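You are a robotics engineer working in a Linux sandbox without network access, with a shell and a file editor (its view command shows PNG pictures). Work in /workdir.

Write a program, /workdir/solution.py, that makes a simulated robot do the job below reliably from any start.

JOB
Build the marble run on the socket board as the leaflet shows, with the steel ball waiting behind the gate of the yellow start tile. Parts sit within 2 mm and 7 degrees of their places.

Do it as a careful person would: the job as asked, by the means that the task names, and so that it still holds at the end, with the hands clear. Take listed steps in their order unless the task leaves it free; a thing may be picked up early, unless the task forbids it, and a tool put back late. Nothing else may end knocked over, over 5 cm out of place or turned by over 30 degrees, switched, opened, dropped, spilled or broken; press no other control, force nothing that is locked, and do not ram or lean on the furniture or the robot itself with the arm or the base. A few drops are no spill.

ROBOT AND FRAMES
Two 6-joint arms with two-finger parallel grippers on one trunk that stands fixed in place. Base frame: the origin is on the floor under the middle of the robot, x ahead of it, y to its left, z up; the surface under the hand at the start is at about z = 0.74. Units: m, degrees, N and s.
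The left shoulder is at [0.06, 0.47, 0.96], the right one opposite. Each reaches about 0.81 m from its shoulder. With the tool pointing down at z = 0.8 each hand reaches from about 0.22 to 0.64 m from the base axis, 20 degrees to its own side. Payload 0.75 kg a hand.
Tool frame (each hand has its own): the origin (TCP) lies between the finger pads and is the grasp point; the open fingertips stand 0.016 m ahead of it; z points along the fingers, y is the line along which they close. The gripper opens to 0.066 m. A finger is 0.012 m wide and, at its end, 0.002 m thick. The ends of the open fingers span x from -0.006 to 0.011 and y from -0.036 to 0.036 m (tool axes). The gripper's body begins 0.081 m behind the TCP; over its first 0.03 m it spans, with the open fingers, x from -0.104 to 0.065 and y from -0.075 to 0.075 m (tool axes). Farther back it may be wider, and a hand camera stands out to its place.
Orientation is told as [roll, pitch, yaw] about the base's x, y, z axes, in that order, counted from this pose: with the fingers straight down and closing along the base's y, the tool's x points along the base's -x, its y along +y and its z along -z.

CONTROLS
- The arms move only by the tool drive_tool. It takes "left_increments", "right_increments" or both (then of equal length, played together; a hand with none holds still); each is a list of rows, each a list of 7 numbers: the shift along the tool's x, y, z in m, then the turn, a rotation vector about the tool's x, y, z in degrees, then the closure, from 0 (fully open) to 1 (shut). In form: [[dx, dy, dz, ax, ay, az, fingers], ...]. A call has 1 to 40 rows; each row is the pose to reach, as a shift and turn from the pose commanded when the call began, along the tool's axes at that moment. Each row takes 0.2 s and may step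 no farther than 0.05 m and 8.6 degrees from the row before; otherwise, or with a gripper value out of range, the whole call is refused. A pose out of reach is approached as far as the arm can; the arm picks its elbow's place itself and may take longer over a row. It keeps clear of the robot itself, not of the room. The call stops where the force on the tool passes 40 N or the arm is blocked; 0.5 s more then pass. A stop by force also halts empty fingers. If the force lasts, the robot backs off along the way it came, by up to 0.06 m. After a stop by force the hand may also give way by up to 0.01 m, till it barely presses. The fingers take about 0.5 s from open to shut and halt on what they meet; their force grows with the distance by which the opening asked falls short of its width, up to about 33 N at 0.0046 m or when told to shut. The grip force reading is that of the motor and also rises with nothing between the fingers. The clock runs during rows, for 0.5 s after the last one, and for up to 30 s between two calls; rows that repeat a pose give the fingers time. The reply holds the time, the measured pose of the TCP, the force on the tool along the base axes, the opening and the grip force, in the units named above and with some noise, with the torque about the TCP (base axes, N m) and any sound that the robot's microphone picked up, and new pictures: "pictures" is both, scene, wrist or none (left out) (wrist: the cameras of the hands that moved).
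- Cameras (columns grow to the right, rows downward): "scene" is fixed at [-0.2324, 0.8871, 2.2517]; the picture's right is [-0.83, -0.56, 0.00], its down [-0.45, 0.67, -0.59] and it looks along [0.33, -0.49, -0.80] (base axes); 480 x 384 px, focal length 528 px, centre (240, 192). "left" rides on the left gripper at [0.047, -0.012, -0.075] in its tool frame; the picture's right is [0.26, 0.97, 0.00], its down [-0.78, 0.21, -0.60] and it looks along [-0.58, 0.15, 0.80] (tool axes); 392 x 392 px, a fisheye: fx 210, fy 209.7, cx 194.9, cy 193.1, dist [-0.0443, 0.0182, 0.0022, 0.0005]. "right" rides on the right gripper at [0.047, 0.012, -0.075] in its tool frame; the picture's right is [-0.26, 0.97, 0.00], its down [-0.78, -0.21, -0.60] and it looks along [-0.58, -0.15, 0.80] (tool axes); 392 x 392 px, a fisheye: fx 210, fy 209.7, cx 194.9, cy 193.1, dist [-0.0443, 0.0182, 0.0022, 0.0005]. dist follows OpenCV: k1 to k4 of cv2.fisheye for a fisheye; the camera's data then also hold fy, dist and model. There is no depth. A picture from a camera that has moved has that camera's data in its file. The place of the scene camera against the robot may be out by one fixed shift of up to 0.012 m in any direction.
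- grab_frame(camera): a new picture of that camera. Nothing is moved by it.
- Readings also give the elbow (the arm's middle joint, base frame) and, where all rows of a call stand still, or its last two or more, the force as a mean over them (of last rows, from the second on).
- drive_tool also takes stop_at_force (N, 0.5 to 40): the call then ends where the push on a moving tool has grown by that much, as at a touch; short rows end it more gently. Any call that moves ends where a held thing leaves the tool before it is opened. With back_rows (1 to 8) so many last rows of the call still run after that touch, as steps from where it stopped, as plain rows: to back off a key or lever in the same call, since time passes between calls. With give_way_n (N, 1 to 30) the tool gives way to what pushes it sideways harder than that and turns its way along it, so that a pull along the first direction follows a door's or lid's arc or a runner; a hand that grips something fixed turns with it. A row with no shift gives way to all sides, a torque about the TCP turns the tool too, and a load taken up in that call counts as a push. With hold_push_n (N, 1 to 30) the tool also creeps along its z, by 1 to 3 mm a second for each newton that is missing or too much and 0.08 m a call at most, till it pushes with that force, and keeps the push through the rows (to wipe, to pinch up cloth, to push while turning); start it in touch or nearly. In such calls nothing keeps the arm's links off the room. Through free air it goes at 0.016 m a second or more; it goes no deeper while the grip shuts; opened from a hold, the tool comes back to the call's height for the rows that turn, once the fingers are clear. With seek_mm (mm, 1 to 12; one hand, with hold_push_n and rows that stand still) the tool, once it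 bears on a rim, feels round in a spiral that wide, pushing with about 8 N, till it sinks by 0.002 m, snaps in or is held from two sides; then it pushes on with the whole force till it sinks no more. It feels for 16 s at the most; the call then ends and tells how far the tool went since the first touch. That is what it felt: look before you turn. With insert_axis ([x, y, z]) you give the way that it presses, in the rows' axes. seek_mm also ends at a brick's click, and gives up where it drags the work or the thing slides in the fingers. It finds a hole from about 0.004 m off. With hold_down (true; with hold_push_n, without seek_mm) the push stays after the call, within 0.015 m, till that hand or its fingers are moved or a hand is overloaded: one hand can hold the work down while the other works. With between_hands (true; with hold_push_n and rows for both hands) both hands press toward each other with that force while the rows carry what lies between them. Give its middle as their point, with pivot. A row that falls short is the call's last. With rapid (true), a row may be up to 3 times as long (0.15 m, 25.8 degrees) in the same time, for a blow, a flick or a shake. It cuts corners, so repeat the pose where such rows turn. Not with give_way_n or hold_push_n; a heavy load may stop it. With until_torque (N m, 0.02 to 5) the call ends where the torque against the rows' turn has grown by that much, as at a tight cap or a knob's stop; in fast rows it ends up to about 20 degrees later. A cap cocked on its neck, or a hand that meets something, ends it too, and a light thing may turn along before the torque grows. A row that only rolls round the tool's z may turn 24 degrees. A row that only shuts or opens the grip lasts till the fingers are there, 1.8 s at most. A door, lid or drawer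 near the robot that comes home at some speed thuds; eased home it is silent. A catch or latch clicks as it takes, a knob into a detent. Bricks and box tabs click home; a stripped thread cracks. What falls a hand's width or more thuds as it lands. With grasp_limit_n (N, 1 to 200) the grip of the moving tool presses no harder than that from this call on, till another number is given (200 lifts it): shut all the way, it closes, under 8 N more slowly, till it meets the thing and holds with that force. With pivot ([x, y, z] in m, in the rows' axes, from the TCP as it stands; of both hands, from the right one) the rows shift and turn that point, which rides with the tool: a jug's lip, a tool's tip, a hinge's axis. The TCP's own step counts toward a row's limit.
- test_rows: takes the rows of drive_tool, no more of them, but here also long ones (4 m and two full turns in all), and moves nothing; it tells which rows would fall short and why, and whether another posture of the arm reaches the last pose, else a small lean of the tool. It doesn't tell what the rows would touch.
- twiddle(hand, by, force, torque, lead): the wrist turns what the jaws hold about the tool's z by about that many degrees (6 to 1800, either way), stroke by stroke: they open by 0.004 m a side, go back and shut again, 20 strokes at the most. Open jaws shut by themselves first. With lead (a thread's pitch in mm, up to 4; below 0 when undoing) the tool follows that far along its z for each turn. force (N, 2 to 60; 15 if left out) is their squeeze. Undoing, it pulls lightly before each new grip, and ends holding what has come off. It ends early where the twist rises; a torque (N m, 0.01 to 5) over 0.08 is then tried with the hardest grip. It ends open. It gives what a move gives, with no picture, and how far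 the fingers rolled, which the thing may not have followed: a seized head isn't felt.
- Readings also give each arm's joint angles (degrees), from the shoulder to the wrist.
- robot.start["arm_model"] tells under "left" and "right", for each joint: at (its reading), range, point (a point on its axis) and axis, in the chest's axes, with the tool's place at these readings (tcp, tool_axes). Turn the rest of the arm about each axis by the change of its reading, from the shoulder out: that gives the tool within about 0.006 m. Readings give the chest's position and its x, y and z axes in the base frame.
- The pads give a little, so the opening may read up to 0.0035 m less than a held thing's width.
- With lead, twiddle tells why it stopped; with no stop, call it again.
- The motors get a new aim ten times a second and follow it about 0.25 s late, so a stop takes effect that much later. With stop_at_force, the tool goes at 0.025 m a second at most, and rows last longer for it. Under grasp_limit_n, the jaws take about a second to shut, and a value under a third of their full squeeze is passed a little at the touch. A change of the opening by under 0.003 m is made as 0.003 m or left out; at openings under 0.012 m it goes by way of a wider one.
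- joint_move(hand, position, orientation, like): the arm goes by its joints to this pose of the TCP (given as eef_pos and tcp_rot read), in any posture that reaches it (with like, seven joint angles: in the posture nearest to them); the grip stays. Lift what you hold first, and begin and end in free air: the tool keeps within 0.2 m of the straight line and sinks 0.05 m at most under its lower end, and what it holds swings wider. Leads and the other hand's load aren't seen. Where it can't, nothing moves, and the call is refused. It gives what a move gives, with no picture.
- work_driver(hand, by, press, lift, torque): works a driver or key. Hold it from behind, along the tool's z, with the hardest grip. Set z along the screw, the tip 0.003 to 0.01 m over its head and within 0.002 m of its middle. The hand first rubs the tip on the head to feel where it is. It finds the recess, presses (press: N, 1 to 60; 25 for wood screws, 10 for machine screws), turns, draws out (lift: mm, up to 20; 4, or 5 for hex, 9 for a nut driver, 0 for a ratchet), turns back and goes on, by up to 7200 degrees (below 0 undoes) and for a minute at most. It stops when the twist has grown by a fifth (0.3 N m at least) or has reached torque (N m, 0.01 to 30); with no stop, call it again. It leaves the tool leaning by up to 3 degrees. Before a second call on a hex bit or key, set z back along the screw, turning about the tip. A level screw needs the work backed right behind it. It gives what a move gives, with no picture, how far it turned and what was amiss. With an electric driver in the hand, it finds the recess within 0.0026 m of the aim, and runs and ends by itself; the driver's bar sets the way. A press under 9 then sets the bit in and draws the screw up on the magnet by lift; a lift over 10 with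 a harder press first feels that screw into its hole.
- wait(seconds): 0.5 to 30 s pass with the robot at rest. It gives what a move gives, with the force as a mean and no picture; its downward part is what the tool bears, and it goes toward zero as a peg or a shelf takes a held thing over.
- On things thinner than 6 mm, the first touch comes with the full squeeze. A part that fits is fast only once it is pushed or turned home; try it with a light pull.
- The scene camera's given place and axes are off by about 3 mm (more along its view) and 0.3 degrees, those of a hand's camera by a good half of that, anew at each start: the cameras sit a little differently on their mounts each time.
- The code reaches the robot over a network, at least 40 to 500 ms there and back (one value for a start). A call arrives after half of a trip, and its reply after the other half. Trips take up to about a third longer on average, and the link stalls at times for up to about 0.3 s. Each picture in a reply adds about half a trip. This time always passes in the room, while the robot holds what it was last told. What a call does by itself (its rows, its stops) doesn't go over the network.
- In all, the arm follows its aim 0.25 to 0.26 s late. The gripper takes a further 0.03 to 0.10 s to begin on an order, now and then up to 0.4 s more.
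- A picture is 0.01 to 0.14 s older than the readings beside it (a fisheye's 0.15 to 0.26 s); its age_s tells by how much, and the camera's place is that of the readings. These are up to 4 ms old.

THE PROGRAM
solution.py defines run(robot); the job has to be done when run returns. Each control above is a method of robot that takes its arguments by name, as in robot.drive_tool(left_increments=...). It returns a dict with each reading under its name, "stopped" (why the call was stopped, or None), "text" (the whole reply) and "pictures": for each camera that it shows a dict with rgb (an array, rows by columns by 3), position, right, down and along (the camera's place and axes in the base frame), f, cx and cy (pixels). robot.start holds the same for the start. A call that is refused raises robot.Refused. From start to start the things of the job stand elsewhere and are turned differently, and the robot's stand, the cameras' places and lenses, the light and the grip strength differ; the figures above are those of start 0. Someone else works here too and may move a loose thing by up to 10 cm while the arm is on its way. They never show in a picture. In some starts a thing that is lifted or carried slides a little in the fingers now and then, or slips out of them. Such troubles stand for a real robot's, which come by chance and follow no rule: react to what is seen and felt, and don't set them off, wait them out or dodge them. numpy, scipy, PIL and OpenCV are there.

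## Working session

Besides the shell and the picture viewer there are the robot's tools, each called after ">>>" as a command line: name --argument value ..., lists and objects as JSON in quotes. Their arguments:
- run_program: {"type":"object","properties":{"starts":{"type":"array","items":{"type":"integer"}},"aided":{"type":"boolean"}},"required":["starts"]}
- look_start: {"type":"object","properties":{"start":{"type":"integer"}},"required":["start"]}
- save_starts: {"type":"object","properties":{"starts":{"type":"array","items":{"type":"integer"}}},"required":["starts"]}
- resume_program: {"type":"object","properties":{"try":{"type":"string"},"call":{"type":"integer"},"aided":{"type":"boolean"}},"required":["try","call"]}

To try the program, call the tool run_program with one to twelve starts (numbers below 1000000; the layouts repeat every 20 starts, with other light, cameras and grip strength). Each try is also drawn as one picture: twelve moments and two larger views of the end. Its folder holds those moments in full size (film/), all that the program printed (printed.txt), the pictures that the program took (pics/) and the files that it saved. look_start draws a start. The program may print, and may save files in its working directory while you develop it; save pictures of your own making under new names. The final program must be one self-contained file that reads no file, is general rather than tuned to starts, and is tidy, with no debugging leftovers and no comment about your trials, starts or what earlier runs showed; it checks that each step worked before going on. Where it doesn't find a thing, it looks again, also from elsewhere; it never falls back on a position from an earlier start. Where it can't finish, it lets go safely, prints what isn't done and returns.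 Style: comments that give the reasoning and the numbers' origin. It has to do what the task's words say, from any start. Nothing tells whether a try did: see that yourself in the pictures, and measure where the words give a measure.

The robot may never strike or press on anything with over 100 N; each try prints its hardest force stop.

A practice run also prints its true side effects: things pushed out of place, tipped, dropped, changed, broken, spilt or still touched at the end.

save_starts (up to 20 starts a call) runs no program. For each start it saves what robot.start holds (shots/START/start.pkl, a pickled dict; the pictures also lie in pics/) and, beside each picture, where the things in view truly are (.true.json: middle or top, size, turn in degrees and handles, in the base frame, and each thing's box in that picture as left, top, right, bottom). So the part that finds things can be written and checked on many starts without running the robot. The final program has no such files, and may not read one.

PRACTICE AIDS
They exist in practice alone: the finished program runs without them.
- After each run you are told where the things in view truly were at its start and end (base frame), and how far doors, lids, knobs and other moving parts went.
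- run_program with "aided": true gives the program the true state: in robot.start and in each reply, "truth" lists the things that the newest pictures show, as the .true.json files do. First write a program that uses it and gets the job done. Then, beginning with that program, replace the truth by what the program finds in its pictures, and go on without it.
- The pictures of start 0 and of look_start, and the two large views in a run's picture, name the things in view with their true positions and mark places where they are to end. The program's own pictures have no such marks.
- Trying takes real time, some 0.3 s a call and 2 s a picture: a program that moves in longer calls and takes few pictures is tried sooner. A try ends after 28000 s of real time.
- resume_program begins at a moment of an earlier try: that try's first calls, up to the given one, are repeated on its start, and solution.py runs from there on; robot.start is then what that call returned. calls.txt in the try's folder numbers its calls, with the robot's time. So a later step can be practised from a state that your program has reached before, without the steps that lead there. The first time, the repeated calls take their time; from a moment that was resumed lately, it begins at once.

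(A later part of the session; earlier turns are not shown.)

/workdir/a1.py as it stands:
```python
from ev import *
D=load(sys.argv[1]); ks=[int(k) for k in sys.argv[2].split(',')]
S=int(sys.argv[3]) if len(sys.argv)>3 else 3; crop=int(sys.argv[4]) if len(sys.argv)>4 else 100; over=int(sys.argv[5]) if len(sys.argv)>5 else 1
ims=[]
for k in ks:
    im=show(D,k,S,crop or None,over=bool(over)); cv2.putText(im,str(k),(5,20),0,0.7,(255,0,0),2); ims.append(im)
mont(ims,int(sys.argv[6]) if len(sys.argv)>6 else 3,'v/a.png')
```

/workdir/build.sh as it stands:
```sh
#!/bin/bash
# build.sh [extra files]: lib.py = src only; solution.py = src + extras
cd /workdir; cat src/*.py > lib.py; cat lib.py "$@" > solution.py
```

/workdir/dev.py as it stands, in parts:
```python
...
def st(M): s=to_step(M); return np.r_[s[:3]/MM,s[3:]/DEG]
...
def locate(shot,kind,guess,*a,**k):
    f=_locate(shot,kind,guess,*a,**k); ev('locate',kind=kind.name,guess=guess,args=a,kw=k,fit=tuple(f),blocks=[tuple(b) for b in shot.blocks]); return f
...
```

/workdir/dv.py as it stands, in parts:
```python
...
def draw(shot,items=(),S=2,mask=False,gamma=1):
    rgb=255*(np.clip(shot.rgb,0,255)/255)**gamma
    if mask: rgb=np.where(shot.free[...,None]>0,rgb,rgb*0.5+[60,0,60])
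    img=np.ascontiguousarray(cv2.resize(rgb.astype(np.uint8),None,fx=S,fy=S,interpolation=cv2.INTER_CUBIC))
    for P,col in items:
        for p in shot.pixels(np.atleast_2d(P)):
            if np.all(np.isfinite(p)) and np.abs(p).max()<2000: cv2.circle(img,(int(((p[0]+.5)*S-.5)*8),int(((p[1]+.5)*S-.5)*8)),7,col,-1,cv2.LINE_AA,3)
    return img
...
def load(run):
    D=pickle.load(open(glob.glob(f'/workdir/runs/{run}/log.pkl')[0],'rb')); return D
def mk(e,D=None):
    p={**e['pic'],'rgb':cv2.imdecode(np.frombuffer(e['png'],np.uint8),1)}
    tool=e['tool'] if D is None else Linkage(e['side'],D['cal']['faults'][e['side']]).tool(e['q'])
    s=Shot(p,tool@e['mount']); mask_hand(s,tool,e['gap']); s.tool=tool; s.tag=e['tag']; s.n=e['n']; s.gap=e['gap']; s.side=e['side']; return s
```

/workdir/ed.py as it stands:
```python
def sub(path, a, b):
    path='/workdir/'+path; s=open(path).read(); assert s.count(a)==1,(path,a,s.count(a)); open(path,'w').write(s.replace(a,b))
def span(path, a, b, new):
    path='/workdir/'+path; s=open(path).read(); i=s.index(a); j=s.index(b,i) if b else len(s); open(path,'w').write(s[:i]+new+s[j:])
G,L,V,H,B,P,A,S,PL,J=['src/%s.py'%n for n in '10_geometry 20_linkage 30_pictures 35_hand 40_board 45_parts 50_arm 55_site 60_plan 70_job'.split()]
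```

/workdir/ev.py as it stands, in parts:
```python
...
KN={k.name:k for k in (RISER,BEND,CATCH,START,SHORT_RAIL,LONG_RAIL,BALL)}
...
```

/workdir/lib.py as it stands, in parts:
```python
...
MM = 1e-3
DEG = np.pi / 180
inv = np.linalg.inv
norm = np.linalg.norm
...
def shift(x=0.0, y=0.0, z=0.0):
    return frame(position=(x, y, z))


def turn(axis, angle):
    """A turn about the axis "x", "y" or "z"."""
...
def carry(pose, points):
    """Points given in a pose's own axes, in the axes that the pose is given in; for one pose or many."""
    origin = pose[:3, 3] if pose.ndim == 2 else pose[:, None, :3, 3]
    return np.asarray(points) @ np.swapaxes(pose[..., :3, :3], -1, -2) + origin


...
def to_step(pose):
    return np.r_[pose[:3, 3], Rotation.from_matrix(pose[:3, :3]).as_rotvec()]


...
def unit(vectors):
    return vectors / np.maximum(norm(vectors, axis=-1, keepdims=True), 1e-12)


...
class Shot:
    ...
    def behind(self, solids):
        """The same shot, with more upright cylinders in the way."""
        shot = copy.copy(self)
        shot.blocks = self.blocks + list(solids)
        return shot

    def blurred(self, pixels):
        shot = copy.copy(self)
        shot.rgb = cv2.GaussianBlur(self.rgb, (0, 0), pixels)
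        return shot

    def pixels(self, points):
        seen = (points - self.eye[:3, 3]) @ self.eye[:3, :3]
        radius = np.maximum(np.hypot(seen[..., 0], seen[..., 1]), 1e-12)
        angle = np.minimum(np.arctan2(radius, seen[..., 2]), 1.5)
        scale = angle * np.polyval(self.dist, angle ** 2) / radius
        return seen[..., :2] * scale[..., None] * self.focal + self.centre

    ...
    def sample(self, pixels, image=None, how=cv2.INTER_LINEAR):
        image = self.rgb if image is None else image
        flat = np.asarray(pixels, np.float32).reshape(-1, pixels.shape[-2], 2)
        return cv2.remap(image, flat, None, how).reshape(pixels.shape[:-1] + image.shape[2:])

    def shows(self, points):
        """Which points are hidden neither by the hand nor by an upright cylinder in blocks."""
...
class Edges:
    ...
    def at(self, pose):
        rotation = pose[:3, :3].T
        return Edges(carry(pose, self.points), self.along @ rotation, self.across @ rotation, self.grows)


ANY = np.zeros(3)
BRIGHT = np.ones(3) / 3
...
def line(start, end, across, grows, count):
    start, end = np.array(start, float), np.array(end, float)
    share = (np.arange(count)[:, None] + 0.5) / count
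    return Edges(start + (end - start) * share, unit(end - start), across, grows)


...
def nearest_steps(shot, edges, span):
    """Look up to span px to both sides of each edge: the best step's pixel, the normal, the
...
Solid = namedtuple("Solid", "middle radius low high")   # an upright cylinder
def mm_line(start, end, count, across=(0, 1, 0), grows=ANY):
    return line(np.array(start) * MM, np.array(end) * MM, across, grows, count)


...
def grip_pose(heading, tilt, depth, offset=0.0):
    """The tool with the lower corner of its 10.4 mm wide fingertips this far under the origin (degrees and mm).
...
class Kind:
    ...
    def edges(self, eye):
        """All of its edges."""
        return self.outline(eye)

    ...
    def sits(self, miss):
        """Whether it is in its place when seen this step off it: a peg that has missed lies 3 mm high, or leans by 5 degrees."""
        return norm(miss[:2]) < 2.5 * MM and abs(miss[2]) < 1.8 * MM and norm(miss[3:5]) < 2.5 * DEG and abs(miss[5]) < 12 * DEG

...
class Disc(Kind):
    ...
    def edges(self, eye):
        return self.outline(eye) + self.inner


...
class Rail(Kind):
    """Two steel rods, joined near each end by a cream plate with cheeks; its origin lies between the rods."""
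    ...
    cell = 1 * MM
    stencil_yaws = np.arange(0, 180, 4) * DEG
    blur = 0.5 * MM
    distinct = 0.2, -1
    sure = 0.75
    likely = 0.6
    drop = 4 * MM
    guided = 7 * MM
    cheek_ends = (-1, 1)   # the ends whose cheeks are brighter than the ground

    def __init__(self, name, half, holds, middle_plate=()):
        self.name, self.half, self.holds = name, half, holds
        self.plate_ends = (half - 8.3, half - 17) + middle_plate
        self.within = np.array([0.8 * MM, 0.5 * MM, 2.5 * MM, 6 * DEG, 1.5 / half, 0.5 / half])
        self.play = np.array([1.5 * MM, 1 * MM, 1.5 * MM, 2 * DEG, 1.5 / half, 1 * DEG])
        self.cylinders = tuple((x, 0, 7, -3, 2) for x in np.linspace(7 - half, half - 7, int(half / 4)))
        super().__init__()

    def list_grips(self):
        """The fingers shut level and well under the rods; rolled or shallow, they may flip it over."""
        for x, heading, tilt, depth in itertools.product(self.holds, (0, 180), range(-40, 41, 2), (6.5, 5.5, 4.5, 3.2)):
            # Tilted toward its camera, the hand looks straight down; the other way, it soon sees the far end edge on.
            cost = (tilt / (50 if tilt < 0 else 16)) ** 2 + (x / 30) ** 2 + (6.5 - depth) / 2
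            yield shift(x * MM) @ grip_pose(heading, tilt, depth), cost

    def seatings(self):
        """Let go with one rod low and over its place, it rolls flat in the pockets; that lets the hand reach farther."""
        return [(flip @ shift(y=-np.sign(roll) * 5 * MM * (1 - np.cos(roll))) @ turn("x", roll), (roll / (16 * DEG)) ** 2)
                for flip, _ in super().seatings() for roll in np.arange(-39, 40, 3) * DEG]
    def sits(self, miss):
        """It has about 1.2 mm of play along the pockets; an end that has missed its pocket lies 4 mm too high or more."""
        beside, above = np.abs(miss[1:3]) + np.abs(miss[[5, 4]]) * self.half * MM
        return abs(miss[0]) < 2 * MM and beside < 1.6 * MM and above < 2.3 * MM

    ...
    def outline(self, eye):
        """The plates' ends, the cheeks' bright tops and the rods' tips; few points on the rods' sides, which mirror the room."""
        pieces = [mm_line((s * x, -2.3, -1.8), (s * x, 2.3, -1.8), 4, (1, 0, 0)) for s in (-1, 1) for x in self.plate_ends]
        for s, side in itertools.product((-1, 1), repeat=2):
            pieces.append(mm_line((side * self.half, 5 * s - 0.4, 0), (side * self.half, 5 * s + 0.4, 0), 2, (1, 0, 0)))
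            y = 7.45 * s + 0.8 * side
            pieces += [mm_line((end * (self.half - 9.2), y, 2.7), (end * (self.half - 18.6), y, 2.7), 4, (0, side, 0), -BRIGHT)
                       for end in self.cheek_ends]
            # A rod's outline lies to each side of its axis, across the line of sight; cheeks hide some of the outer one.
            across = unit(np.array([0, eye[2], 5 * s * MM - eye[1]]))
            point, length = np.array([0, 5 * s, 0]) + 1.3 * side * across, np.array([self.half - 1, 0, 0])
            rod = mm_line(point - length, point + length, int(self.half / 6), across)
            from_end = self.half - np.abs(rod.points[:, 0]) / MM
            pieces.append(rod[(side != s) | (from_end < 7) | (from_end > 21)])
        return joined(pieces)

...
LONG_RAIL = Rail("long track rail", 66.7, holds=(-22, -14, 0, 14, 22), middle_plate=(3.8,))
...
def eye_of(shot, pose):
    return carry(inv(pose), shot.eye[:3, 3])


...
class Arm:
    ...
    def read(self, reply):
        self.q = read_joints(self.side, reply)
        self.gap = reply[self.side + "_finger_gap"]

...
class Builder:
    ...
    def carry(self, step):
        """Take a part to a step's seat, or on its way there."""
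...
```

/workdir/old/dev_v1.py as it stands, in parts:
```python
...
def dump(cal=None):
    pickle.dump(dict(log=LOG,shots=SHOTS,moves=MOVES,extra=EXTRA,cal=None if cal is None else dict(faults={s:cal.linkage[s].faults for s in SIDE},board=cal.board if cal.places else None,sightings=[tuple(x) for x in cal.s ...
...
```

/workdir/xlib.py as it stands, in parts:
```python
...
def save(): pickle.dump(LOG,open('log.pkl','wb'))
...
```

```bash
cd /workdir && export OMP_NUM_THREADS=1 OPENBLAS_NUM_THREADS=1; python3 ev.py 027_start134 'rail from|recover' | sed 's/#[0-9]* trac [^;]*;//g; s/B [0-9/]*;//g' | cut -c1-700; python3 - <<'E'
from ed import *
sub(P,'''            yield shift(x * MM) @ grip_pose(heading, tilt, depth), cost
''','''            yield shift(x * MM) @ grip_pose(heading, tilt, depth), cost
            # The last resort, for one that lies beyond the reach of level fingers.
            for roll in (-32, -24, -14, 14, 24, 32) * (depth == 6.5):
                yield shift(x * MM) @ turn("x", roll * DEG) @ grip_pose(heading, tilt, 9), cost + 60 + abs(roll)
''')
E
python3 res.py 026_start134 'rail from tower 2'; echo "ONLY[0]='rail from tower 2'; LOOPS[0]=3" >> resume.py; ./build.sh dev.py resume.py;  timeout 500 python3 t26.py 1,2,14
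```

```text
== the rail from tower 2 to 3 t=476: #0 appr 92/104 [0.0 -1.7 -0.3 0.4 0.2 -0.3]; 
  LEG R13 final c14.4 n=348; LU2; #1 pick 74/83 [-0.1 0.0 0.0 0.8 0.1 -0.4]; gap 12.1 held[0.5 0.0 0.3 0.7 -0.0 -0.4]
   #2 inse 59/82 [-0.3 0.0 -0.1 0.5 -0.1 -0.1];    LU2; #3 inse 50/81 [0.1 0.1 -0.1 0.1 -0.2 0.0];       #4 chec 64/96 [-0.3 -0.0 0.4 -0.5 -0.3 -1.1]; CHECK True [-0.3 -0.0 0.4 -0.5 -0.3 -1.1] TROUBLE(n=365) no arm can take the long track rail to its place; 
== recover365 t=514:     #6 chec 71/96 [-0.2 -0.1 0.8 0.2 -0.8 -0.6]; CHECK True [-0.2 -0.1 0.8 0.2 -0.8 -0.6]  #7 chec 92/96 [0.5 0.8 -0.3 0.2 0.3 -0.0]; CHECK True [0.5 0.8 -0.3 0.2 0.3 -0.0]  #8 chec 80/80 [0.2 0.1 0.0 -0.5 0.0 0.4]; CHECK True [0.2 0.1 0.0 -0.5 0.0 0.4]
call 339 the rail from tower 2 to 3
 1 23 R-37r18/2.2 L-45r35/6.6 -> R+36r21 F8.3 2s | 34 R+11r0 /0.0      -      -> R+11r0  F0.5 0s
 2 23 R-39r30/5.7 L-45r35/6.4 -> R-39r30 F13.0 2s | 34 R+17r0 /0.2      -      -> R+17r0  F0.9 0s
14 23 R-38r27/5.1 L-41r30/6.0 -> R+40r33 F14.4 2s | 34 R+15r0 /0.1      -      -> R+15r0  F0.8 0s
```

>>> resume_program --try "026_start134" --call 339

```text
start 134: the program ran to its end; ended at 714 s after 118 calls; force stops 0; side effects: none; picture: runs/028_start134/film.png
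truly, at the start (base frame, m): socket board middle [0.548, 0.007, 0.748], turned -86.0 degrees; teal riser middle [0.402, 0.359, 0.75], turned -83.0 degrees; teal riser middle [0.404, 0.287, 0.75], turned 22.0 degrees; teal riser middle [0.474, 0.359, 0.75], turned -70.0 degrees; teal riser middle [0.474, 0.271, 0.75], turned -87.0 degrees; teal riser middle [0.546, 0.359, 0.75], turned -106.0 degrees; teal riser middle [0.546, 0.271, 0.75], turned -78.0 degrees; teal riser middle [0.618, 0.359, 0.75], turned -95.0 degrees; teal riser middle [0.618, 0.271, 0.75], turned -66.0 degrees; yellow start tile middle [0.408, -0.381, 0.754], turned -17.0 degrees; white bend tile middle [0.506, -0.276, 0.751], turned 73.0 degrees; white bend tile middle [0.506, -0.384, 0.751], turned 8.0 degrees; orange catch tile middle [0.412, -0.273, 0.751], turned -127.0 degrees; short track rail middle [0.574, -0.28, 0.754], turned -92.0 degrees; long track rail middle [0.618, -0.334, 0.754], turned -92.0 degrees; short track rail middle [0.57, -0.384, 0.754], turned -92.0 degrees
truly, at the end (base frame, m): socket board middle [0.548, 0.007, 0.748], turned -86.0 degrees; teal riser middle [0.487, 0.154, 0.77], turned -146.0 degrees; teal riser middle [0.487, 0.154, 0.78], turned -87.0 degrees; teal riser middle [0.594, 0.1, 0.76], turned -146.0 degrees; teal riser middle [0.594, 0.1, 0.78], turned -86.0 degrees; teal riser middle [0.487, 0.154, 0.76], turned -146.0 degrees; teal riser middle [0.594, 0.1, 0.77], turned -86.0 degrees; yellow start tile middle [0.488, 0.154, 0.803], turned -27.0 degrees; white bend tile middle [0.605, -0.08, 0.77], turned 33.0 degrees; white bend tile middle [0.593, 0.1, 0.79], turned 94.0 degrees; orange catch tile middle [0.505, -0.146, 0.76], turned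 -146.0 degrees; short track rail middle [0.574, -0.28, 0.754], turned -92.0 degrees; long track rail middle [0.6, 0.01, 0.781], turned -86.0 degrees; short track rail middle [0.57, -0.384, 0.754], turned -92.0 degrees; steel ball middle [0.46, -0.328, 0.757], turned 88.0 degrees; tile tray middle [0.506, -0.33, 0.746], turned -92.0 degrees
truly, parts that move: blue release key slides from 0 (shut) to 5 (open) mm: -0 at the start, -0 to -0 on the way, -0 at the end
Trouble: the long track rail is not seen in the fingers
Trouble: the long track rail is no longer where it was seen
Not done: the rail from tower 3 to 4; the rail from tower 1 to 2; the ball behind the gate
clock 714 calls 457 shots 28
```

```bash
cd /workdir && export OMP_NUM_THREADS=1 OPENBLAS_NUM_THREADS=1; python3 ev.py 028_start134 'rail from|recover' | sed 's/#[0-9]* trac [^;]*;//g; s/B [0-9/]*;//g' | cut -c1-900; python3 a1.py 028_start134 5,6,7,8,9,10,11,12 2 130 1 4
```

```text
== the rail from tower 2 to 3 t=476: #0 appr 84/104 [0.7 -1.3 -0.8 0.3 0.5 -0.3]; 
  LEG R13 final c14.4 n=348; LU1; LU0; #1 pick 76/86 [-0.9 0.0 1.8 3.7 -0.4 -0.3]; gap 12.1 held[0.8 0.0 1.2 3.6 -0.7 -0.3]
   #2 inse 48/85 [-0.2 0.1 0.0 -0.2 0.1 -0.2];    LU2; #3 inse 41/83 [0.0 0.1 -0.1 -0.2 -0.3 0.1]; TROUBLE(n=363) the long track rail is not seen in the fingers; 
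== recover363 t=525:     #5 chec 26/64 [-1.5 -1.0 1.1 -0.3 -0.9 -0.7]; CHECK False [nan nan nan nan nan nan]    #6 chec 28/59 [4.8 -2.5 -5.8 -1.3 12.9 -0.3]; CHECK False [nan nan nan nan nan nan]    #7 chec 35/88 [-0.6 0.3 -1.1 -3.1 0.2 -0.6]; CHECK False [nan nan nan nan nan nan]  #8 chec 79/84 [0.2 0.7 -0.1 0.2 0.2 0.2]; CHECK True [0.2 0.7 -0.1 0.2 0.2 0.2]  #9 chec 79/80 [0.2 0.1 0.1 -0.4 -0.1 0.4]; CHECK True [0.2 0.1 0.1 -0.4 -0.1 0.4]  #10 chec 80/88 [0.2 0.9 0.5 0.2 0.4 0.2]; CHECK True [0.2 0.9 0.5 0.2 0.4 0.2]  #11 chec 85/87 [-0.6 0.1 0.5 -0.4 -0.5 0.1]; CHECK True [-0.6 0.1 0.5 -0.4 -0.5 0.1] 
== the rail from tower 2 to 3 t=591: #14 appr 94/104 [-0.1 -1.1 0.3 0.4 0.4 -0.2]; #15 appr 84/104 [0.5 -0.1 -0.7 0.3 -0.7 0.3]; #16 appr 78/102 [0.3 -0.4 0.2 0.3 -0.1 0.0]; 
  LEG R23 final c15.1 n=408; #17 pick 60/86 [-0.4 -0.1 2.5 6.8 0.8 -0.5]; gap 12.1 held[-0.5 -0.1 1.8 6.6 0.8 -0.5]
   #18 inse 55/85 [-0.2 -0.0 0.2 0.5 -0.4 -0.0];    LU1; #19 inse 53/86 [-0.1 -0.1 -0.4 0.7 0.4 0.1];       #20 chec 38/57 [-0.3 0.5 -1.8 0.5 -0.6 -0.5]; CHECK False [-0.3 0.5 -1.8 0.5 -0.6 -0.5]    #21 chec 71/96 [-0.7 0.1 1.0 -0.4 -1.1 -0.3]; CHECK False [-0.7 0.1 1.0 -0.4 -1.1 -0.3]    #22 chec 57/88 [-1.3 -0.4 0.6 -1.8 0.9 0.3]; CHECK True [-1.3 -0.4 0.6 -1.8 0.9 0.3] #23 appr 42/86 [0.6 0.3 0.8 -0.2 -0.1 0.1]; TROUBLE(n=436) the long track rail is no longer where it was seen; 
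== recover436 t=676:     #25 chec 71/96 [-0.7 0.2 0.7 -0.1 -0.7 -0.2]; CHECK True [-0.7 0.2 0.7 -0.1 -0.7 -0.2]  #26 chec 93/96 [0.2 0.6 0.3 0.1 0.5 0.0]; CHECK True [0.2 0.6 0.3 0.1 0.5 0.0]  #27 chec 77/80 [0.2 0.1 0.1 -0.5 -0.2 0.3]; CHECK True [0.2 0.1 0.1 -0.5 -0.2 0.3]
```

View /workdir/v/a.png

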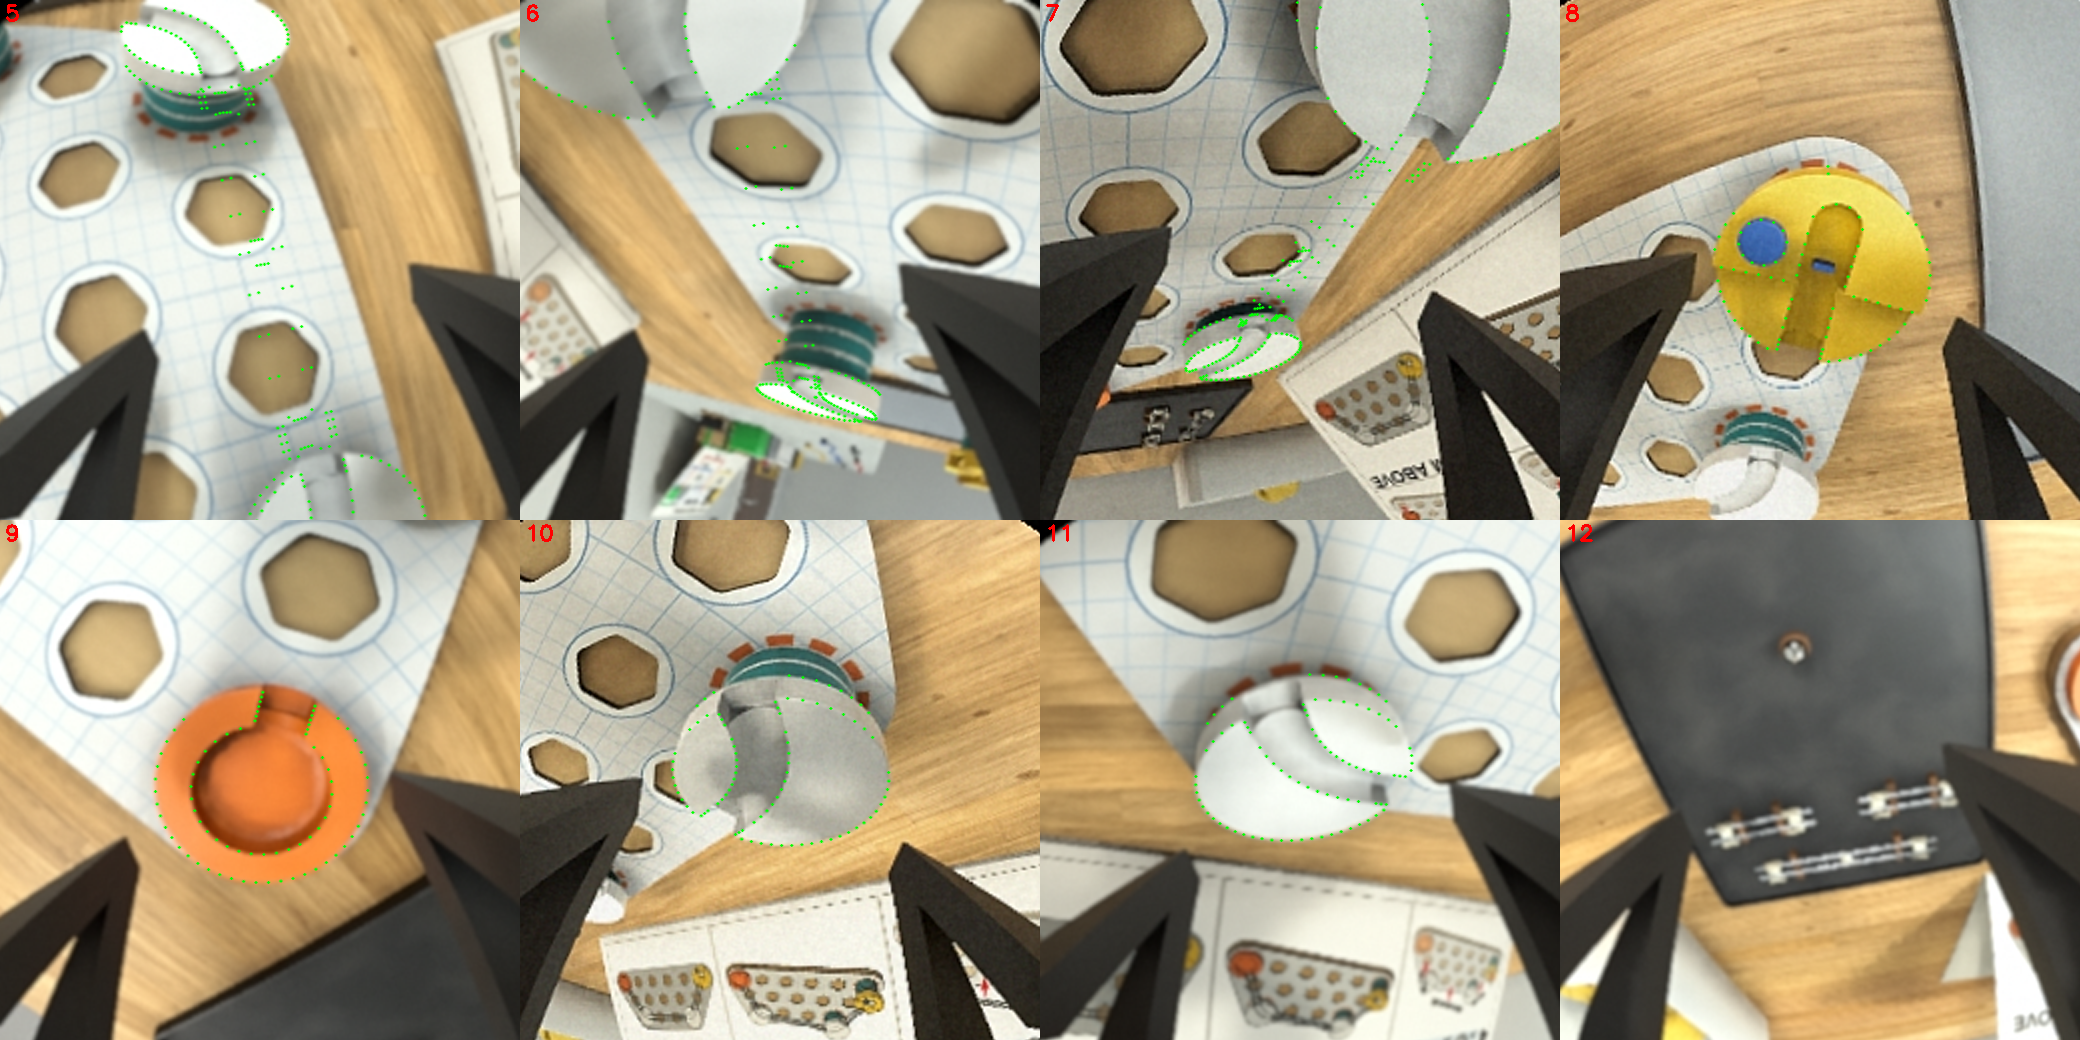

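```bash
cd /workdir && export OMP_NUM_THREADS=1 OPENBLAS_NUM_THREADS=1; cat > t39.py <<'E'
# t39.py RUN:k,RUN:k : rail fits, matched points green, unmatched red
from ev import *
def marks(D,k,S=4):
    s=mk(D['shots'][k]); e=[e for e in D['ev'] if e['shot']==k and e['what']=='locate' and 'rail' in e['kind']][-1]
    kind=KN[e['kind']]; P=e['fit'][0]; sh=s.behind(e['blocks']); sb=sh.blurred(kind.blur*s.focal[0]/norm(eye_of(s,P)))
    E=kind.edges(eye_of(s,P)); E=E[sh.shows(carry(P,E.points))]
    f,n,h,_=nearest_steps(sb,E.at(P),1.5); pts=carry(P,E.points); miss=((f-s.pixels(pts))*n).sum(1); ok=(abs(miss)<0.8)&(h>3)
    px=s.pixels(pts); x0,y0=np.clip(px.min(0)-12,0,391).astype(int); x1,y1=np.clip(px.max(0)+12,0,391).astype(int)
    a=draw(s,[],S)[y0*S:y1*S,x0*S:x1*S]; b=draw(s,[(pts[ok],(0,255,0)),(pts[~ok],(255,0,0))],S)[y0*S:y1*S,x0*S:x1*S]
    print(k,e['phase'],e['fit'][2:],ok.sum()); return [a,b]
ims=[]
for w in sys.argv[1].split(','):
    r,k=w.split(':'); ims+=marks(load(r),int(k))
H=max(i.shape[0] for i in ims)
from PIL import Image
Image.fromarray(np.concatenate([np.pad(i,((0,H-i.shape[0]),(0,4),(0,0))) for i in ims],1)).save('v/a.png')
E
python3 t39.py 028_start134:3,028_start134:23
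```

```text
3 insert (41, 83) 43
23 approach (42, 86) 44
```

View /workdir/v/a.png

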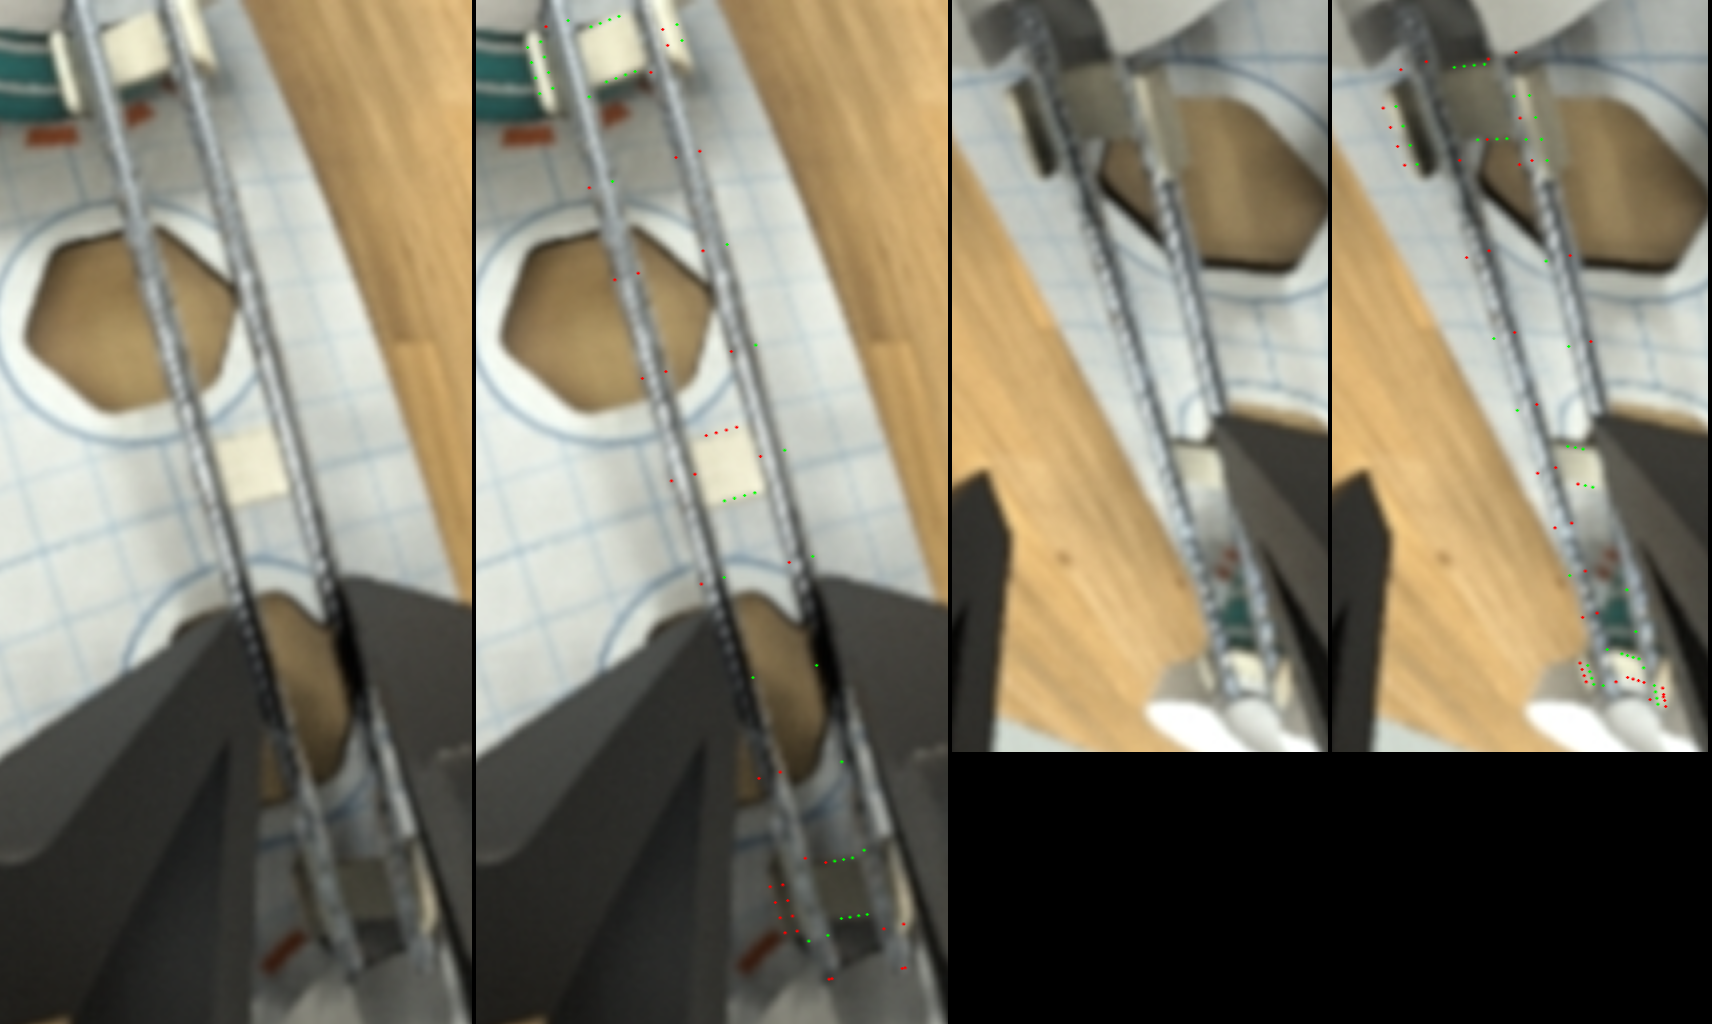

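```bash
cd /workdir && export OMP_NUM_THREADS=1 OPENBLAS_NUM_THREADS=1; cat > t40.py <<'E'
# collect rail shots with their fits
from ev import *
out=[]
for r in sorted(glob.glob('runs/02[2-9]*/log.pkl')):
    D=pickle.load(open(r,'rb'))
    for e in D['ev']:
        if e['what']=='locate' and 'rail' in e['kind'] and e['phase']!='scan':
            out.append(dict(run=r[5:-8],k=e['shot'],e=e,shot=D['shots'][e['shot']]))
pickle.dump(out,open('rails.pkl','wb')); print(len(out),Counter(o['e']['phase'] for o in out))
E
python3 t40.py; cat > t41.py <<'E'
from ev import *
import matplotlib; matplotlib.use('Agg'); import matplotlib.pyplot as plt
O=pickle.load(open('rails.pkl','rb'))
fig,ax=plt.subplots(2,3,figsize=(15,8)); prof={}
for o in O:
    e=o['e']; kind=KN[e['kind']]; P=e['fit'][0]
    if e['fit'][2]<0.5*e['fit'][3]: continue
    s=mk(o['shot']); sh=s.behind(e['blocks']); eye=eye_of(s,P)
    for side in (-1,1):
        ac=unit(np.array([0,eye[2],5*side*MM-eye[1]]))*side
        for x in np.arange(-kind.half+22,kind.half-21,6):
            if abs(x)<6 and kind is LONG_RAIL: continue
            t=np.arange(-4,4.01,0.1); pts=np.array([x,5*side,0])*MM+t[:,None]*MM*ac
            pts=carry(P,pts)
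            if not sh.shows(pts).all(): continue
            g=np.mean([s.sample(s.pixels(pts+d*MM*P[:3,0])).mean(-1) for d in (-1,-.5,0,.5,1)],0); scale=s.focal[0]/norm(pts[40]-s.eye[:3,3])*1e-3
            bg=(g[:8].mean()+g[-8:].mean())/2
            if abs(g[:8].mean()-g[-8:].mean())>25: continue
            prof.setdefault((int(np.digitize(bg,[90,160])),int(scale>2.0)),[]).append(g)
for (b,sc),v in prof.items():
    v=np.array(v); a=ax[sc,b]; a.plot(t,v[::max(1,len(v)//25)].T,lw=0.5); a.plot(t,v.mean(0),'k',lw=3); a.set_title('bg%d near%d n%d'%(b,sc,len(v))); a.axvline(1.3); a.axvline(-1.3)
plt.tight_layout(); plt.savefig('v/a.png',dpi=80)
E
python3 t41.py
```

```text
433 Counter({'check': 140, 'insert': 116, 'approach': 86, 'pick': 70, 'put_down': 21})Traceback (most recent call last):
  File "/workdir/t41.py", line 2, in <module>
    import matplotlib; matplotlib.use('Agg'); import matplotlib.pyplot as plt
    ^^^^^^^^^^^^^^^^^
ModuleNotFoundError: No module named 'matplotlib'
```

```bash
cd /workdir && export OMP_NUM_THREADS=1 OPENBLAS_NUM_THREADS=1; python3 - <<'E'
s=open('t41.py').read()
s=s.replace("import matplotlib; matplotlib.use('Agg'); import matplotlib.pyplot as plt\n","").replace("fig,ax=plt.subplots(2,3,figsize=(15,8)); ","")
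s=s[:s.index('for (b,sc),v')]+'''im=np.full((600,1200,3),255,np.uint8)
for (b,sc),v in prof.items():
    v=np.array(v); X=lambda t:(200+400*b+48*t); Y=lambda g:(300*sc+290-g)
    for g in v[::max(1,len(v)//25)]: cv2.polylines(im,[np.int32(np.c_[X(t),Y(g)])],False,tuple(int(c) for c in np.random.randint(80,230,3)),1,cv2.LINE_AA)
    cv2.polylines(im,[np.int32(np.c_[X(t),Y(v.mean(0))])],False,(0,0,0),3,cv2.LINE_AA)
    for u in (-1.3,1.3): cv2.line(im,(int(X(u)),300*sc),(int(X(u)),300*sc+300),(255,0,0))
    cv2.putText(im,'bg%d near%d n%d'%(b,sc,len(v)),(400*b+5,300*sc+20),0,0.6,(0,0,0),1)
cv2.imwrite('v/a.png',im)
'''
open('t41.py','w').write(s)
E
python3 t41.py
```

```text
(no output)
```

View /workdir/v/a.png

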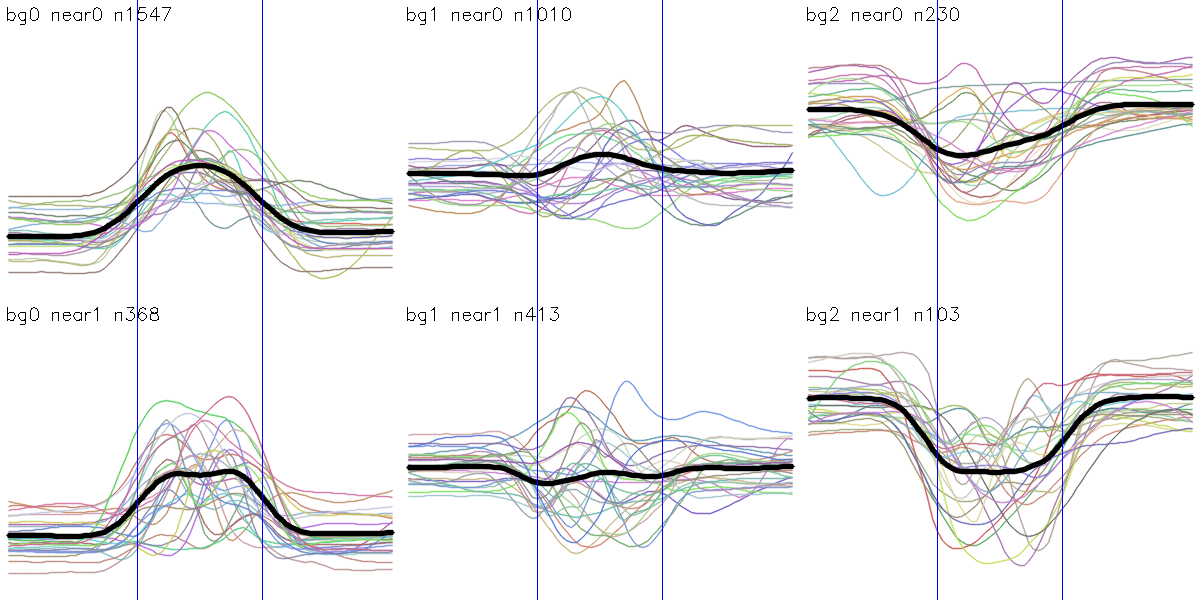

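```bash
cd /workdir && export OMP_NUM_THREADS=1 OPENBLAS_NUM_THREADS=1; python3 - <<'E'
from ed import *
sub(P,'''            point, length = np.array([0, 5 * s, 0]) + 1.3 * side * across, np.array([self.half - 1, 0, 0])
            rod = mm_line(point - length, point + length, int(self.half / 6), across)
''','''            point, length = np.array([0, 5 * s, 0]) + self.rod_radius * side * across, np.array([self.half - 1, 0, 0])
            rod = mm_line(point - length, point + length, int(self.half / 6), side * across, self.beyond_rods)
''')
sub(P,'''    cheek_ends = (-1, 1)   # the ends whose cheeks are brighter than the ground
''','''    cheek_ends = (-1, 1)   # the ends whose cheeks are brighter than the ground
    rod_radius = 1.3       # without its dark rims, which are lost against the tray
    beyond_rods = ANY
''')
E
./build.sh dev.py; cat > t42.py <<'E'
from ev import *
O=pickle.load(open('rails.pkl','rb'))
def variant(name):
    def mod(s,**k):
        c=copy.copy(s); c.__dict__.update(k); return c
    br=dict(rod_radius=1.55,beyond_rods=BRIGHT)
    Rail.blur=0.5*MM
    if name=='old': Rail.looks=lambda s:[s,mod(s,cheek_ends=())]
    if name=='AD': Rail.looks=lambda s:[s,mod(s,cheek_ends=(),**br)]
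    if name=='ACD': Rail.looks=lambda s:[s,mod(s,**br),mod(s,cheek_ends=(),**br)]
    if name=='ACD3': Rail.looks=lambda s:[s,mod(s,**br),mod(s,cheek_ends=(),**br)]; Rail.blur=0.3*MM
    if name=='ACDany': b=dict(rod_radius=1.55); Rail.looks=lambda s:[s,mod(s,**b),mod(s,cheek_ends=(),**b)]
for name in sys.argv[1].split(','):
    variant(name); R={}
    for o in O:
        e=o['e']
        if e['phase'] not in sys.argv[2].split(','): continue
        kind=KN[e['kind']]; sh=mk(o['shot']).behind([Solid(*b) for b in e['blocks']])
        f=locate(sh,kind,e['guess'],*e['args'],**e['kw']); m=to_step(inv(e['guess'])@f.pose)
        R.setdefault(e['phase'],[]).append((o['run'],o['k'],f.matched/max(f.shown,1),kind.sits(m),*st(inv(e['guess'])@f.pose)))
    pickle.dump(R,open(f'r_{name}.pkl','wb'))
    for ph,v in R.items():
        a=np.array([x[2:] for x in v],float)
        print(name,ph,len(a),'share pct',np.percentile(a[:,0],[2,5,10,25,50]),'pass %d'%((a[:,0]>=0.6)&(a[:,1]>0)).sum(),'|miss| p90',np.percentile(abs(a[:,2:]),90,axis=0),flush=True)
E
(timeout 560 python3 t42.py old,AD,ACDany insert,check > o1.txt & timeout 560 python3 t42.py ACD,ACD3 insert,check > o2.txt; wait); cat o1.txt o2.txt
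```

```text
old insert 116 share pct [0.53 0.57 0.62 0.66 0.72] pass 106 |miss| p90 [0.25 0.28 0.3  0.73 0.27 0.41]
old check 140 share pct [0.43 0.52 0.57 0.72 0.81] pass 111 |miss| p90 [1.52 1.37 1.56 3.19 2.06 1.22]
AD insert 116 share pct [0.51 0.56 0.61 0.65 0.72] pass 104 |miss| p90 [0.25 0.28 0.3  0.73 0.27 0.4 ]
AD check 140 share pct [0.37 0.5  0.57 0.72 0.81] pass 111 |miss| p90 [1.47 1.03 1.52 3.19 1.82 1.18]
ACDany insert 116 share pct [0.59 0.61 0.63 0.68 0.74] pass 110 |miss| p90 [0.25 0.28 0.31 0.75 0.34 0.39]
ACDany check 140 share pct [0.41 0.5  0.58 0.73 0.82] pass 108 |miss| p90 [1.56 1.14 1.75 5.11 2.5  1.88]
ACD insert 116 share pct [0.51 0.56 0.61 0.65 0.72] pass 105 |miss| p90 [0.25 0.28 0.29 0.73 0.27 0.4 ]
ACD check 140 share pct [0.37 0.5  0.57 0.72 0.81] pass 111 |miss| p90 [1.47 1.05 1.47 3.19 1.82 1.67]
ACD3 insert 116 share pct [0.55 0.6  0.67 0.72 0.78] pass 110 |miss| p90 [0.23 0.26 0.29 0.78 0.26 0.43]
ACD3 check 140 share pct [0.43 0.49 0.59 0.76 0.84] pass 111 |miss| p90 [1.47 0.91 1.55 2.82 2.2  0.95]
```

```bash
cd /workdir && export OMP_NUM_THREADS=1 OPENBLAS_NUM_THREADS=1; python3 - <<'E'
s=open('t42.py').read()
s=s.replace("for name in sys.argv[1]","""    if name=='old3': Rail.looks=lambda s:[s,mod(s,cheek_ends=())]; Rail.blur=0.3*MM
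    if name=='ACDany3': b=dict(rod_radius=1.55); Rail.looks=lambda s:[s,mod(s,**b),mod(s,cheek_ends=(),**b)]; Rail.blur=0.3*MM
    if name=='ADany3': b=dict(rod_radius=1.55); Rail.looks=lambda s:[s,mod(s,cheek_ends=(),**b)]; Rail.blur=0.3*MM
    if name=='mid3': b=dict(rod_radius=1.45); Rail.looks=lambda s:[mod(s,**b),mod(s,cheek_ends=(),**b)]; Rail.blur=0.3*MM
for name in sys.argv[1]""")
open('t42.py','w').write(s)
E
(timeout 560 python3 t42.py old3,ACDany3 insert,check > o1.txt & timeout 560 python3 t42.py ADany3,mid3 insert,check > o2.txt; wait); cat o1.txt o2.txt; python3 - <<'E'
import pickle,numpy as np
N=['old','ACD3','old3','ACDany3','mid3']; R=[pickle.load(open(f'r_{n}.pkl','rb'))['check'] for n in N]
print(N)
for rows in zip(*R):
    ok=[r[2]>=0.6 and r[3] for r in rows]
    if not all(ok): print(rows[0][:2],' '.join('%.2f%s'%(r[2],'S' if r[3] else '-') for r in rows),np.round(rows[3][4:],1))
E
```

```text
old3 insert 116 share pct [0.58 0.63 0.68 0.72 0.78] pass 112 |miss| p90 [0.24 0.26 0.3  0.81 0.27 0.43]
old3 check 140 share pct [0.49 0.53 0.6  0.76 0.84] pass 111 |miss| p90 [1.44 0.91 1.67 2.65 2.15 0.8 ]
ACDany3 insert 116 share pct [0.6  0.65 0.68 0.74 0.78] pass 114 |miss| p90 [0.22 0.25 0.3  0.81 0.26 0.47]
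ACDany3 check 140 share pct [0.46 0.54 0.6  0.78 0.85] pass 112 |miss| p90 [1.46 1.14 1.81 3.59 2.15 1.09]
ADany3 insert 116 share pct [0.6  0.65 0.68 0.72 0.78] pass 113 |miss| p90 [0.23 0.26 0.3  0.81 0.27 0.43]
ADany3 check 140 share pct [0.44 0.5  0.6  0.76 0.84] pass 111 |miss| p90 [1.46 1.14 1.67 3.45 2.24 0.95]
mid3 insert 116 share pct [0.6  0.64 0.65 0.72 0.77] pass 113 |miss| p90 [0.25 0.25 0.3  0.84 0.25 0.44]
mid3 check 140 share pct [0.46 0.5  0.59 0.78 0.86] pass 112 |miss| p90 [1.44 1.36 1.55 2.38 2.3  0.62]
['old', 'ACD3', 'old3', 'ACDany3', 'mid3']
('022_start104', 104) 0.57- 0.59S 0.59S 0.59S 0.59S [-0.7 -0.6  0.9 -0.5 -0.  -0.2]
('022_start104', 131) 0.61- 0.60- 0.60- 0.60- 0.60- [-0.3 -6.3  1.7 -8.3  4.   4.9]
('022_start104', 132) 0.42- 0.40- 0.40- 0.40- 0.52- [-0.8 -1.1 -1.  -0.2  0.2 -0.8]
('022_start104', 133) 0.55- 0.64- 0.64- 0.64- 0.50- [ 2.7 -8.8 -2.4 -2.1  3.8  7.8]
('022_start104', 152) 0.61- 0.63- 0.63- 0.63- 0.58- [ -0.4  -6.5   1.1 -19.5   2.8   4.9]
('022_start104', 153) 0.56- 0.47- 0.65- 0.47- 0.60- [-0.4 -1.2 -2.9 -0.3 -0.7 -0.1]
('022_start104', 154) 0.50- 0.62- 0.62- 0.62- 0.46- [ 2.5 -7.8 -2.6 -4.9  3.3  7. ]
('022_start104', 173) 0.58- 0.63- 0.63- 0.63- 0.59- [-0.3 -6.3  1.2 -1.5  4.8  4.8]
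('022_start104', 174) 0.51- 0.51- 0.51- 0.51- 0.46- [-2.6 -0.9 -0.9  6.8 -0.4 -1.8]
('022_start104', 175) 0.53- 0.54- 0.54- 0.54- 0.49- [ -1.4  -7.5   3.3 -19.8   0.3   5.7]
('022_start104', 194) 0.64- 0.60- 0.60- 0.60- 0.58- [-0.3 -6.   1.2 -7.8  4.   4.5]
('022_start104', 195) 0.55- 0.40- 0.58- 0.62- 0.39- [-4.1 -8.6  1.6  4.4  4.6 -5.3]
('022_start104', 196) 0.52- 0.49- 0.49- 0.56- 0.61- [ 0.4 -7.7 -3.6  3.2 -0.4  6.7]
('022_start108', 147) 0.83- 0.84- 0.84- 0.84- 0.84S [-0.3  0.1  1.5 -1.3  1.  -0.2]
('022_start108', 148) 0.81- 0.82- 0.82- 0.82- 0.85- [-2.1 -0.6  1.7 -0.7  1.1  0.3]
('024_start104', 29) 0.59- 0.56- 0.56- 0.56- 0.55- [  0.1  -6.9  -2.9 -10.4  -0.2   5. ]
('024_start104', 30) 0.44- 0.44- 0.56- 0.54- 0.54- [-0.7 -4.3 -2.8  7.7  0.5  1.1]
('024_start104', 31) 0.54- 0.48- 0.48- 0.55- 0.56- [ 2.9 -6.9  3.4 -2.3  9.1  6.2]
('024_start104', 52) 0.78S 0.90- 0.90- 0.90- 0.91- [-0.7 -0.6  1.8 -6.2  0.9 -0.3]
('025_start116', 118) 0.84- 0.90- 0.90- 0.90- 0.87- [ 0.3 -0.4  1.4 -0.7 -2.2 -0.4]
('025_start116', 119) 0.71- 0.81S 0.81S 0.81S 0.79S [ 0.8 -0.2  1.4 -3.3 -0.  -0.1]
('025_start117', 145) 0.83S 0.84- 0.84- 0.84- 0.85- [ 0.4  0.2  1.1 -0.3 -1.9  0.2]
('026_start121', 109) 0.79- 0.81- 0.81- 0.81- 0.79S [ -0.4  -0.2   4.6 -13.    3.9  -0.1]
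('026_start122', 104) 0.59S 0.69S 0.69S 0.69S 0.73S [-1.6 -0.1 -0.1  0.2  0.2 -0.1]
('026_start123', 106) 0.84- 0.93- 0.93- 0.93- 0.91- [ 0.1 -0.   1.8  2.  -1.4 -0.3]
('026_start126', 112) 0.74S 0.75- 0.75- 0.75- 0.75- [-0.3  0.9  2.3  2.2 -1.1  0.9]
('026_start134', 119) 0.55- 0.55- 0.55- 0.55- 0.64- [-0.4 -0.9  3.3 -1.1  0.1  0.9]
('028_start134', 5) 0.41- 0.38- 0.38- 0.42- 0.41- [-4.4  0.2  2.5 10.5  5.2  0.3]
('028_start134', 6) 0.47- 0.48- 0.50- 0.35- 0.46- [ 1.6 -2.7 -3.5  2.3  8.4  1.3]
('028_start134', 7) 0.40S 0.50S 0.50S 0.50S 0.49S [-0.2  0.1 -0.9 -2.4  0.4 -0.5]
('028_start134', 20) 0.67- 0.53S 0.53S 0.65S 0.59S [-0.3 -0.6  0.7 -1.3  0.   0.3]
('028_start134', 21) 0.74- 0.78S 0.78S 0.78S 0.78S [-0.6  0.1  1.  -0.4 -0.9 -0.2]
('028_start134', 22) 0.65S 0.70S 0.70S 0.70S 0.69- [-1.4 -0.2  0.5 -1.2  0.8  0.4]
```

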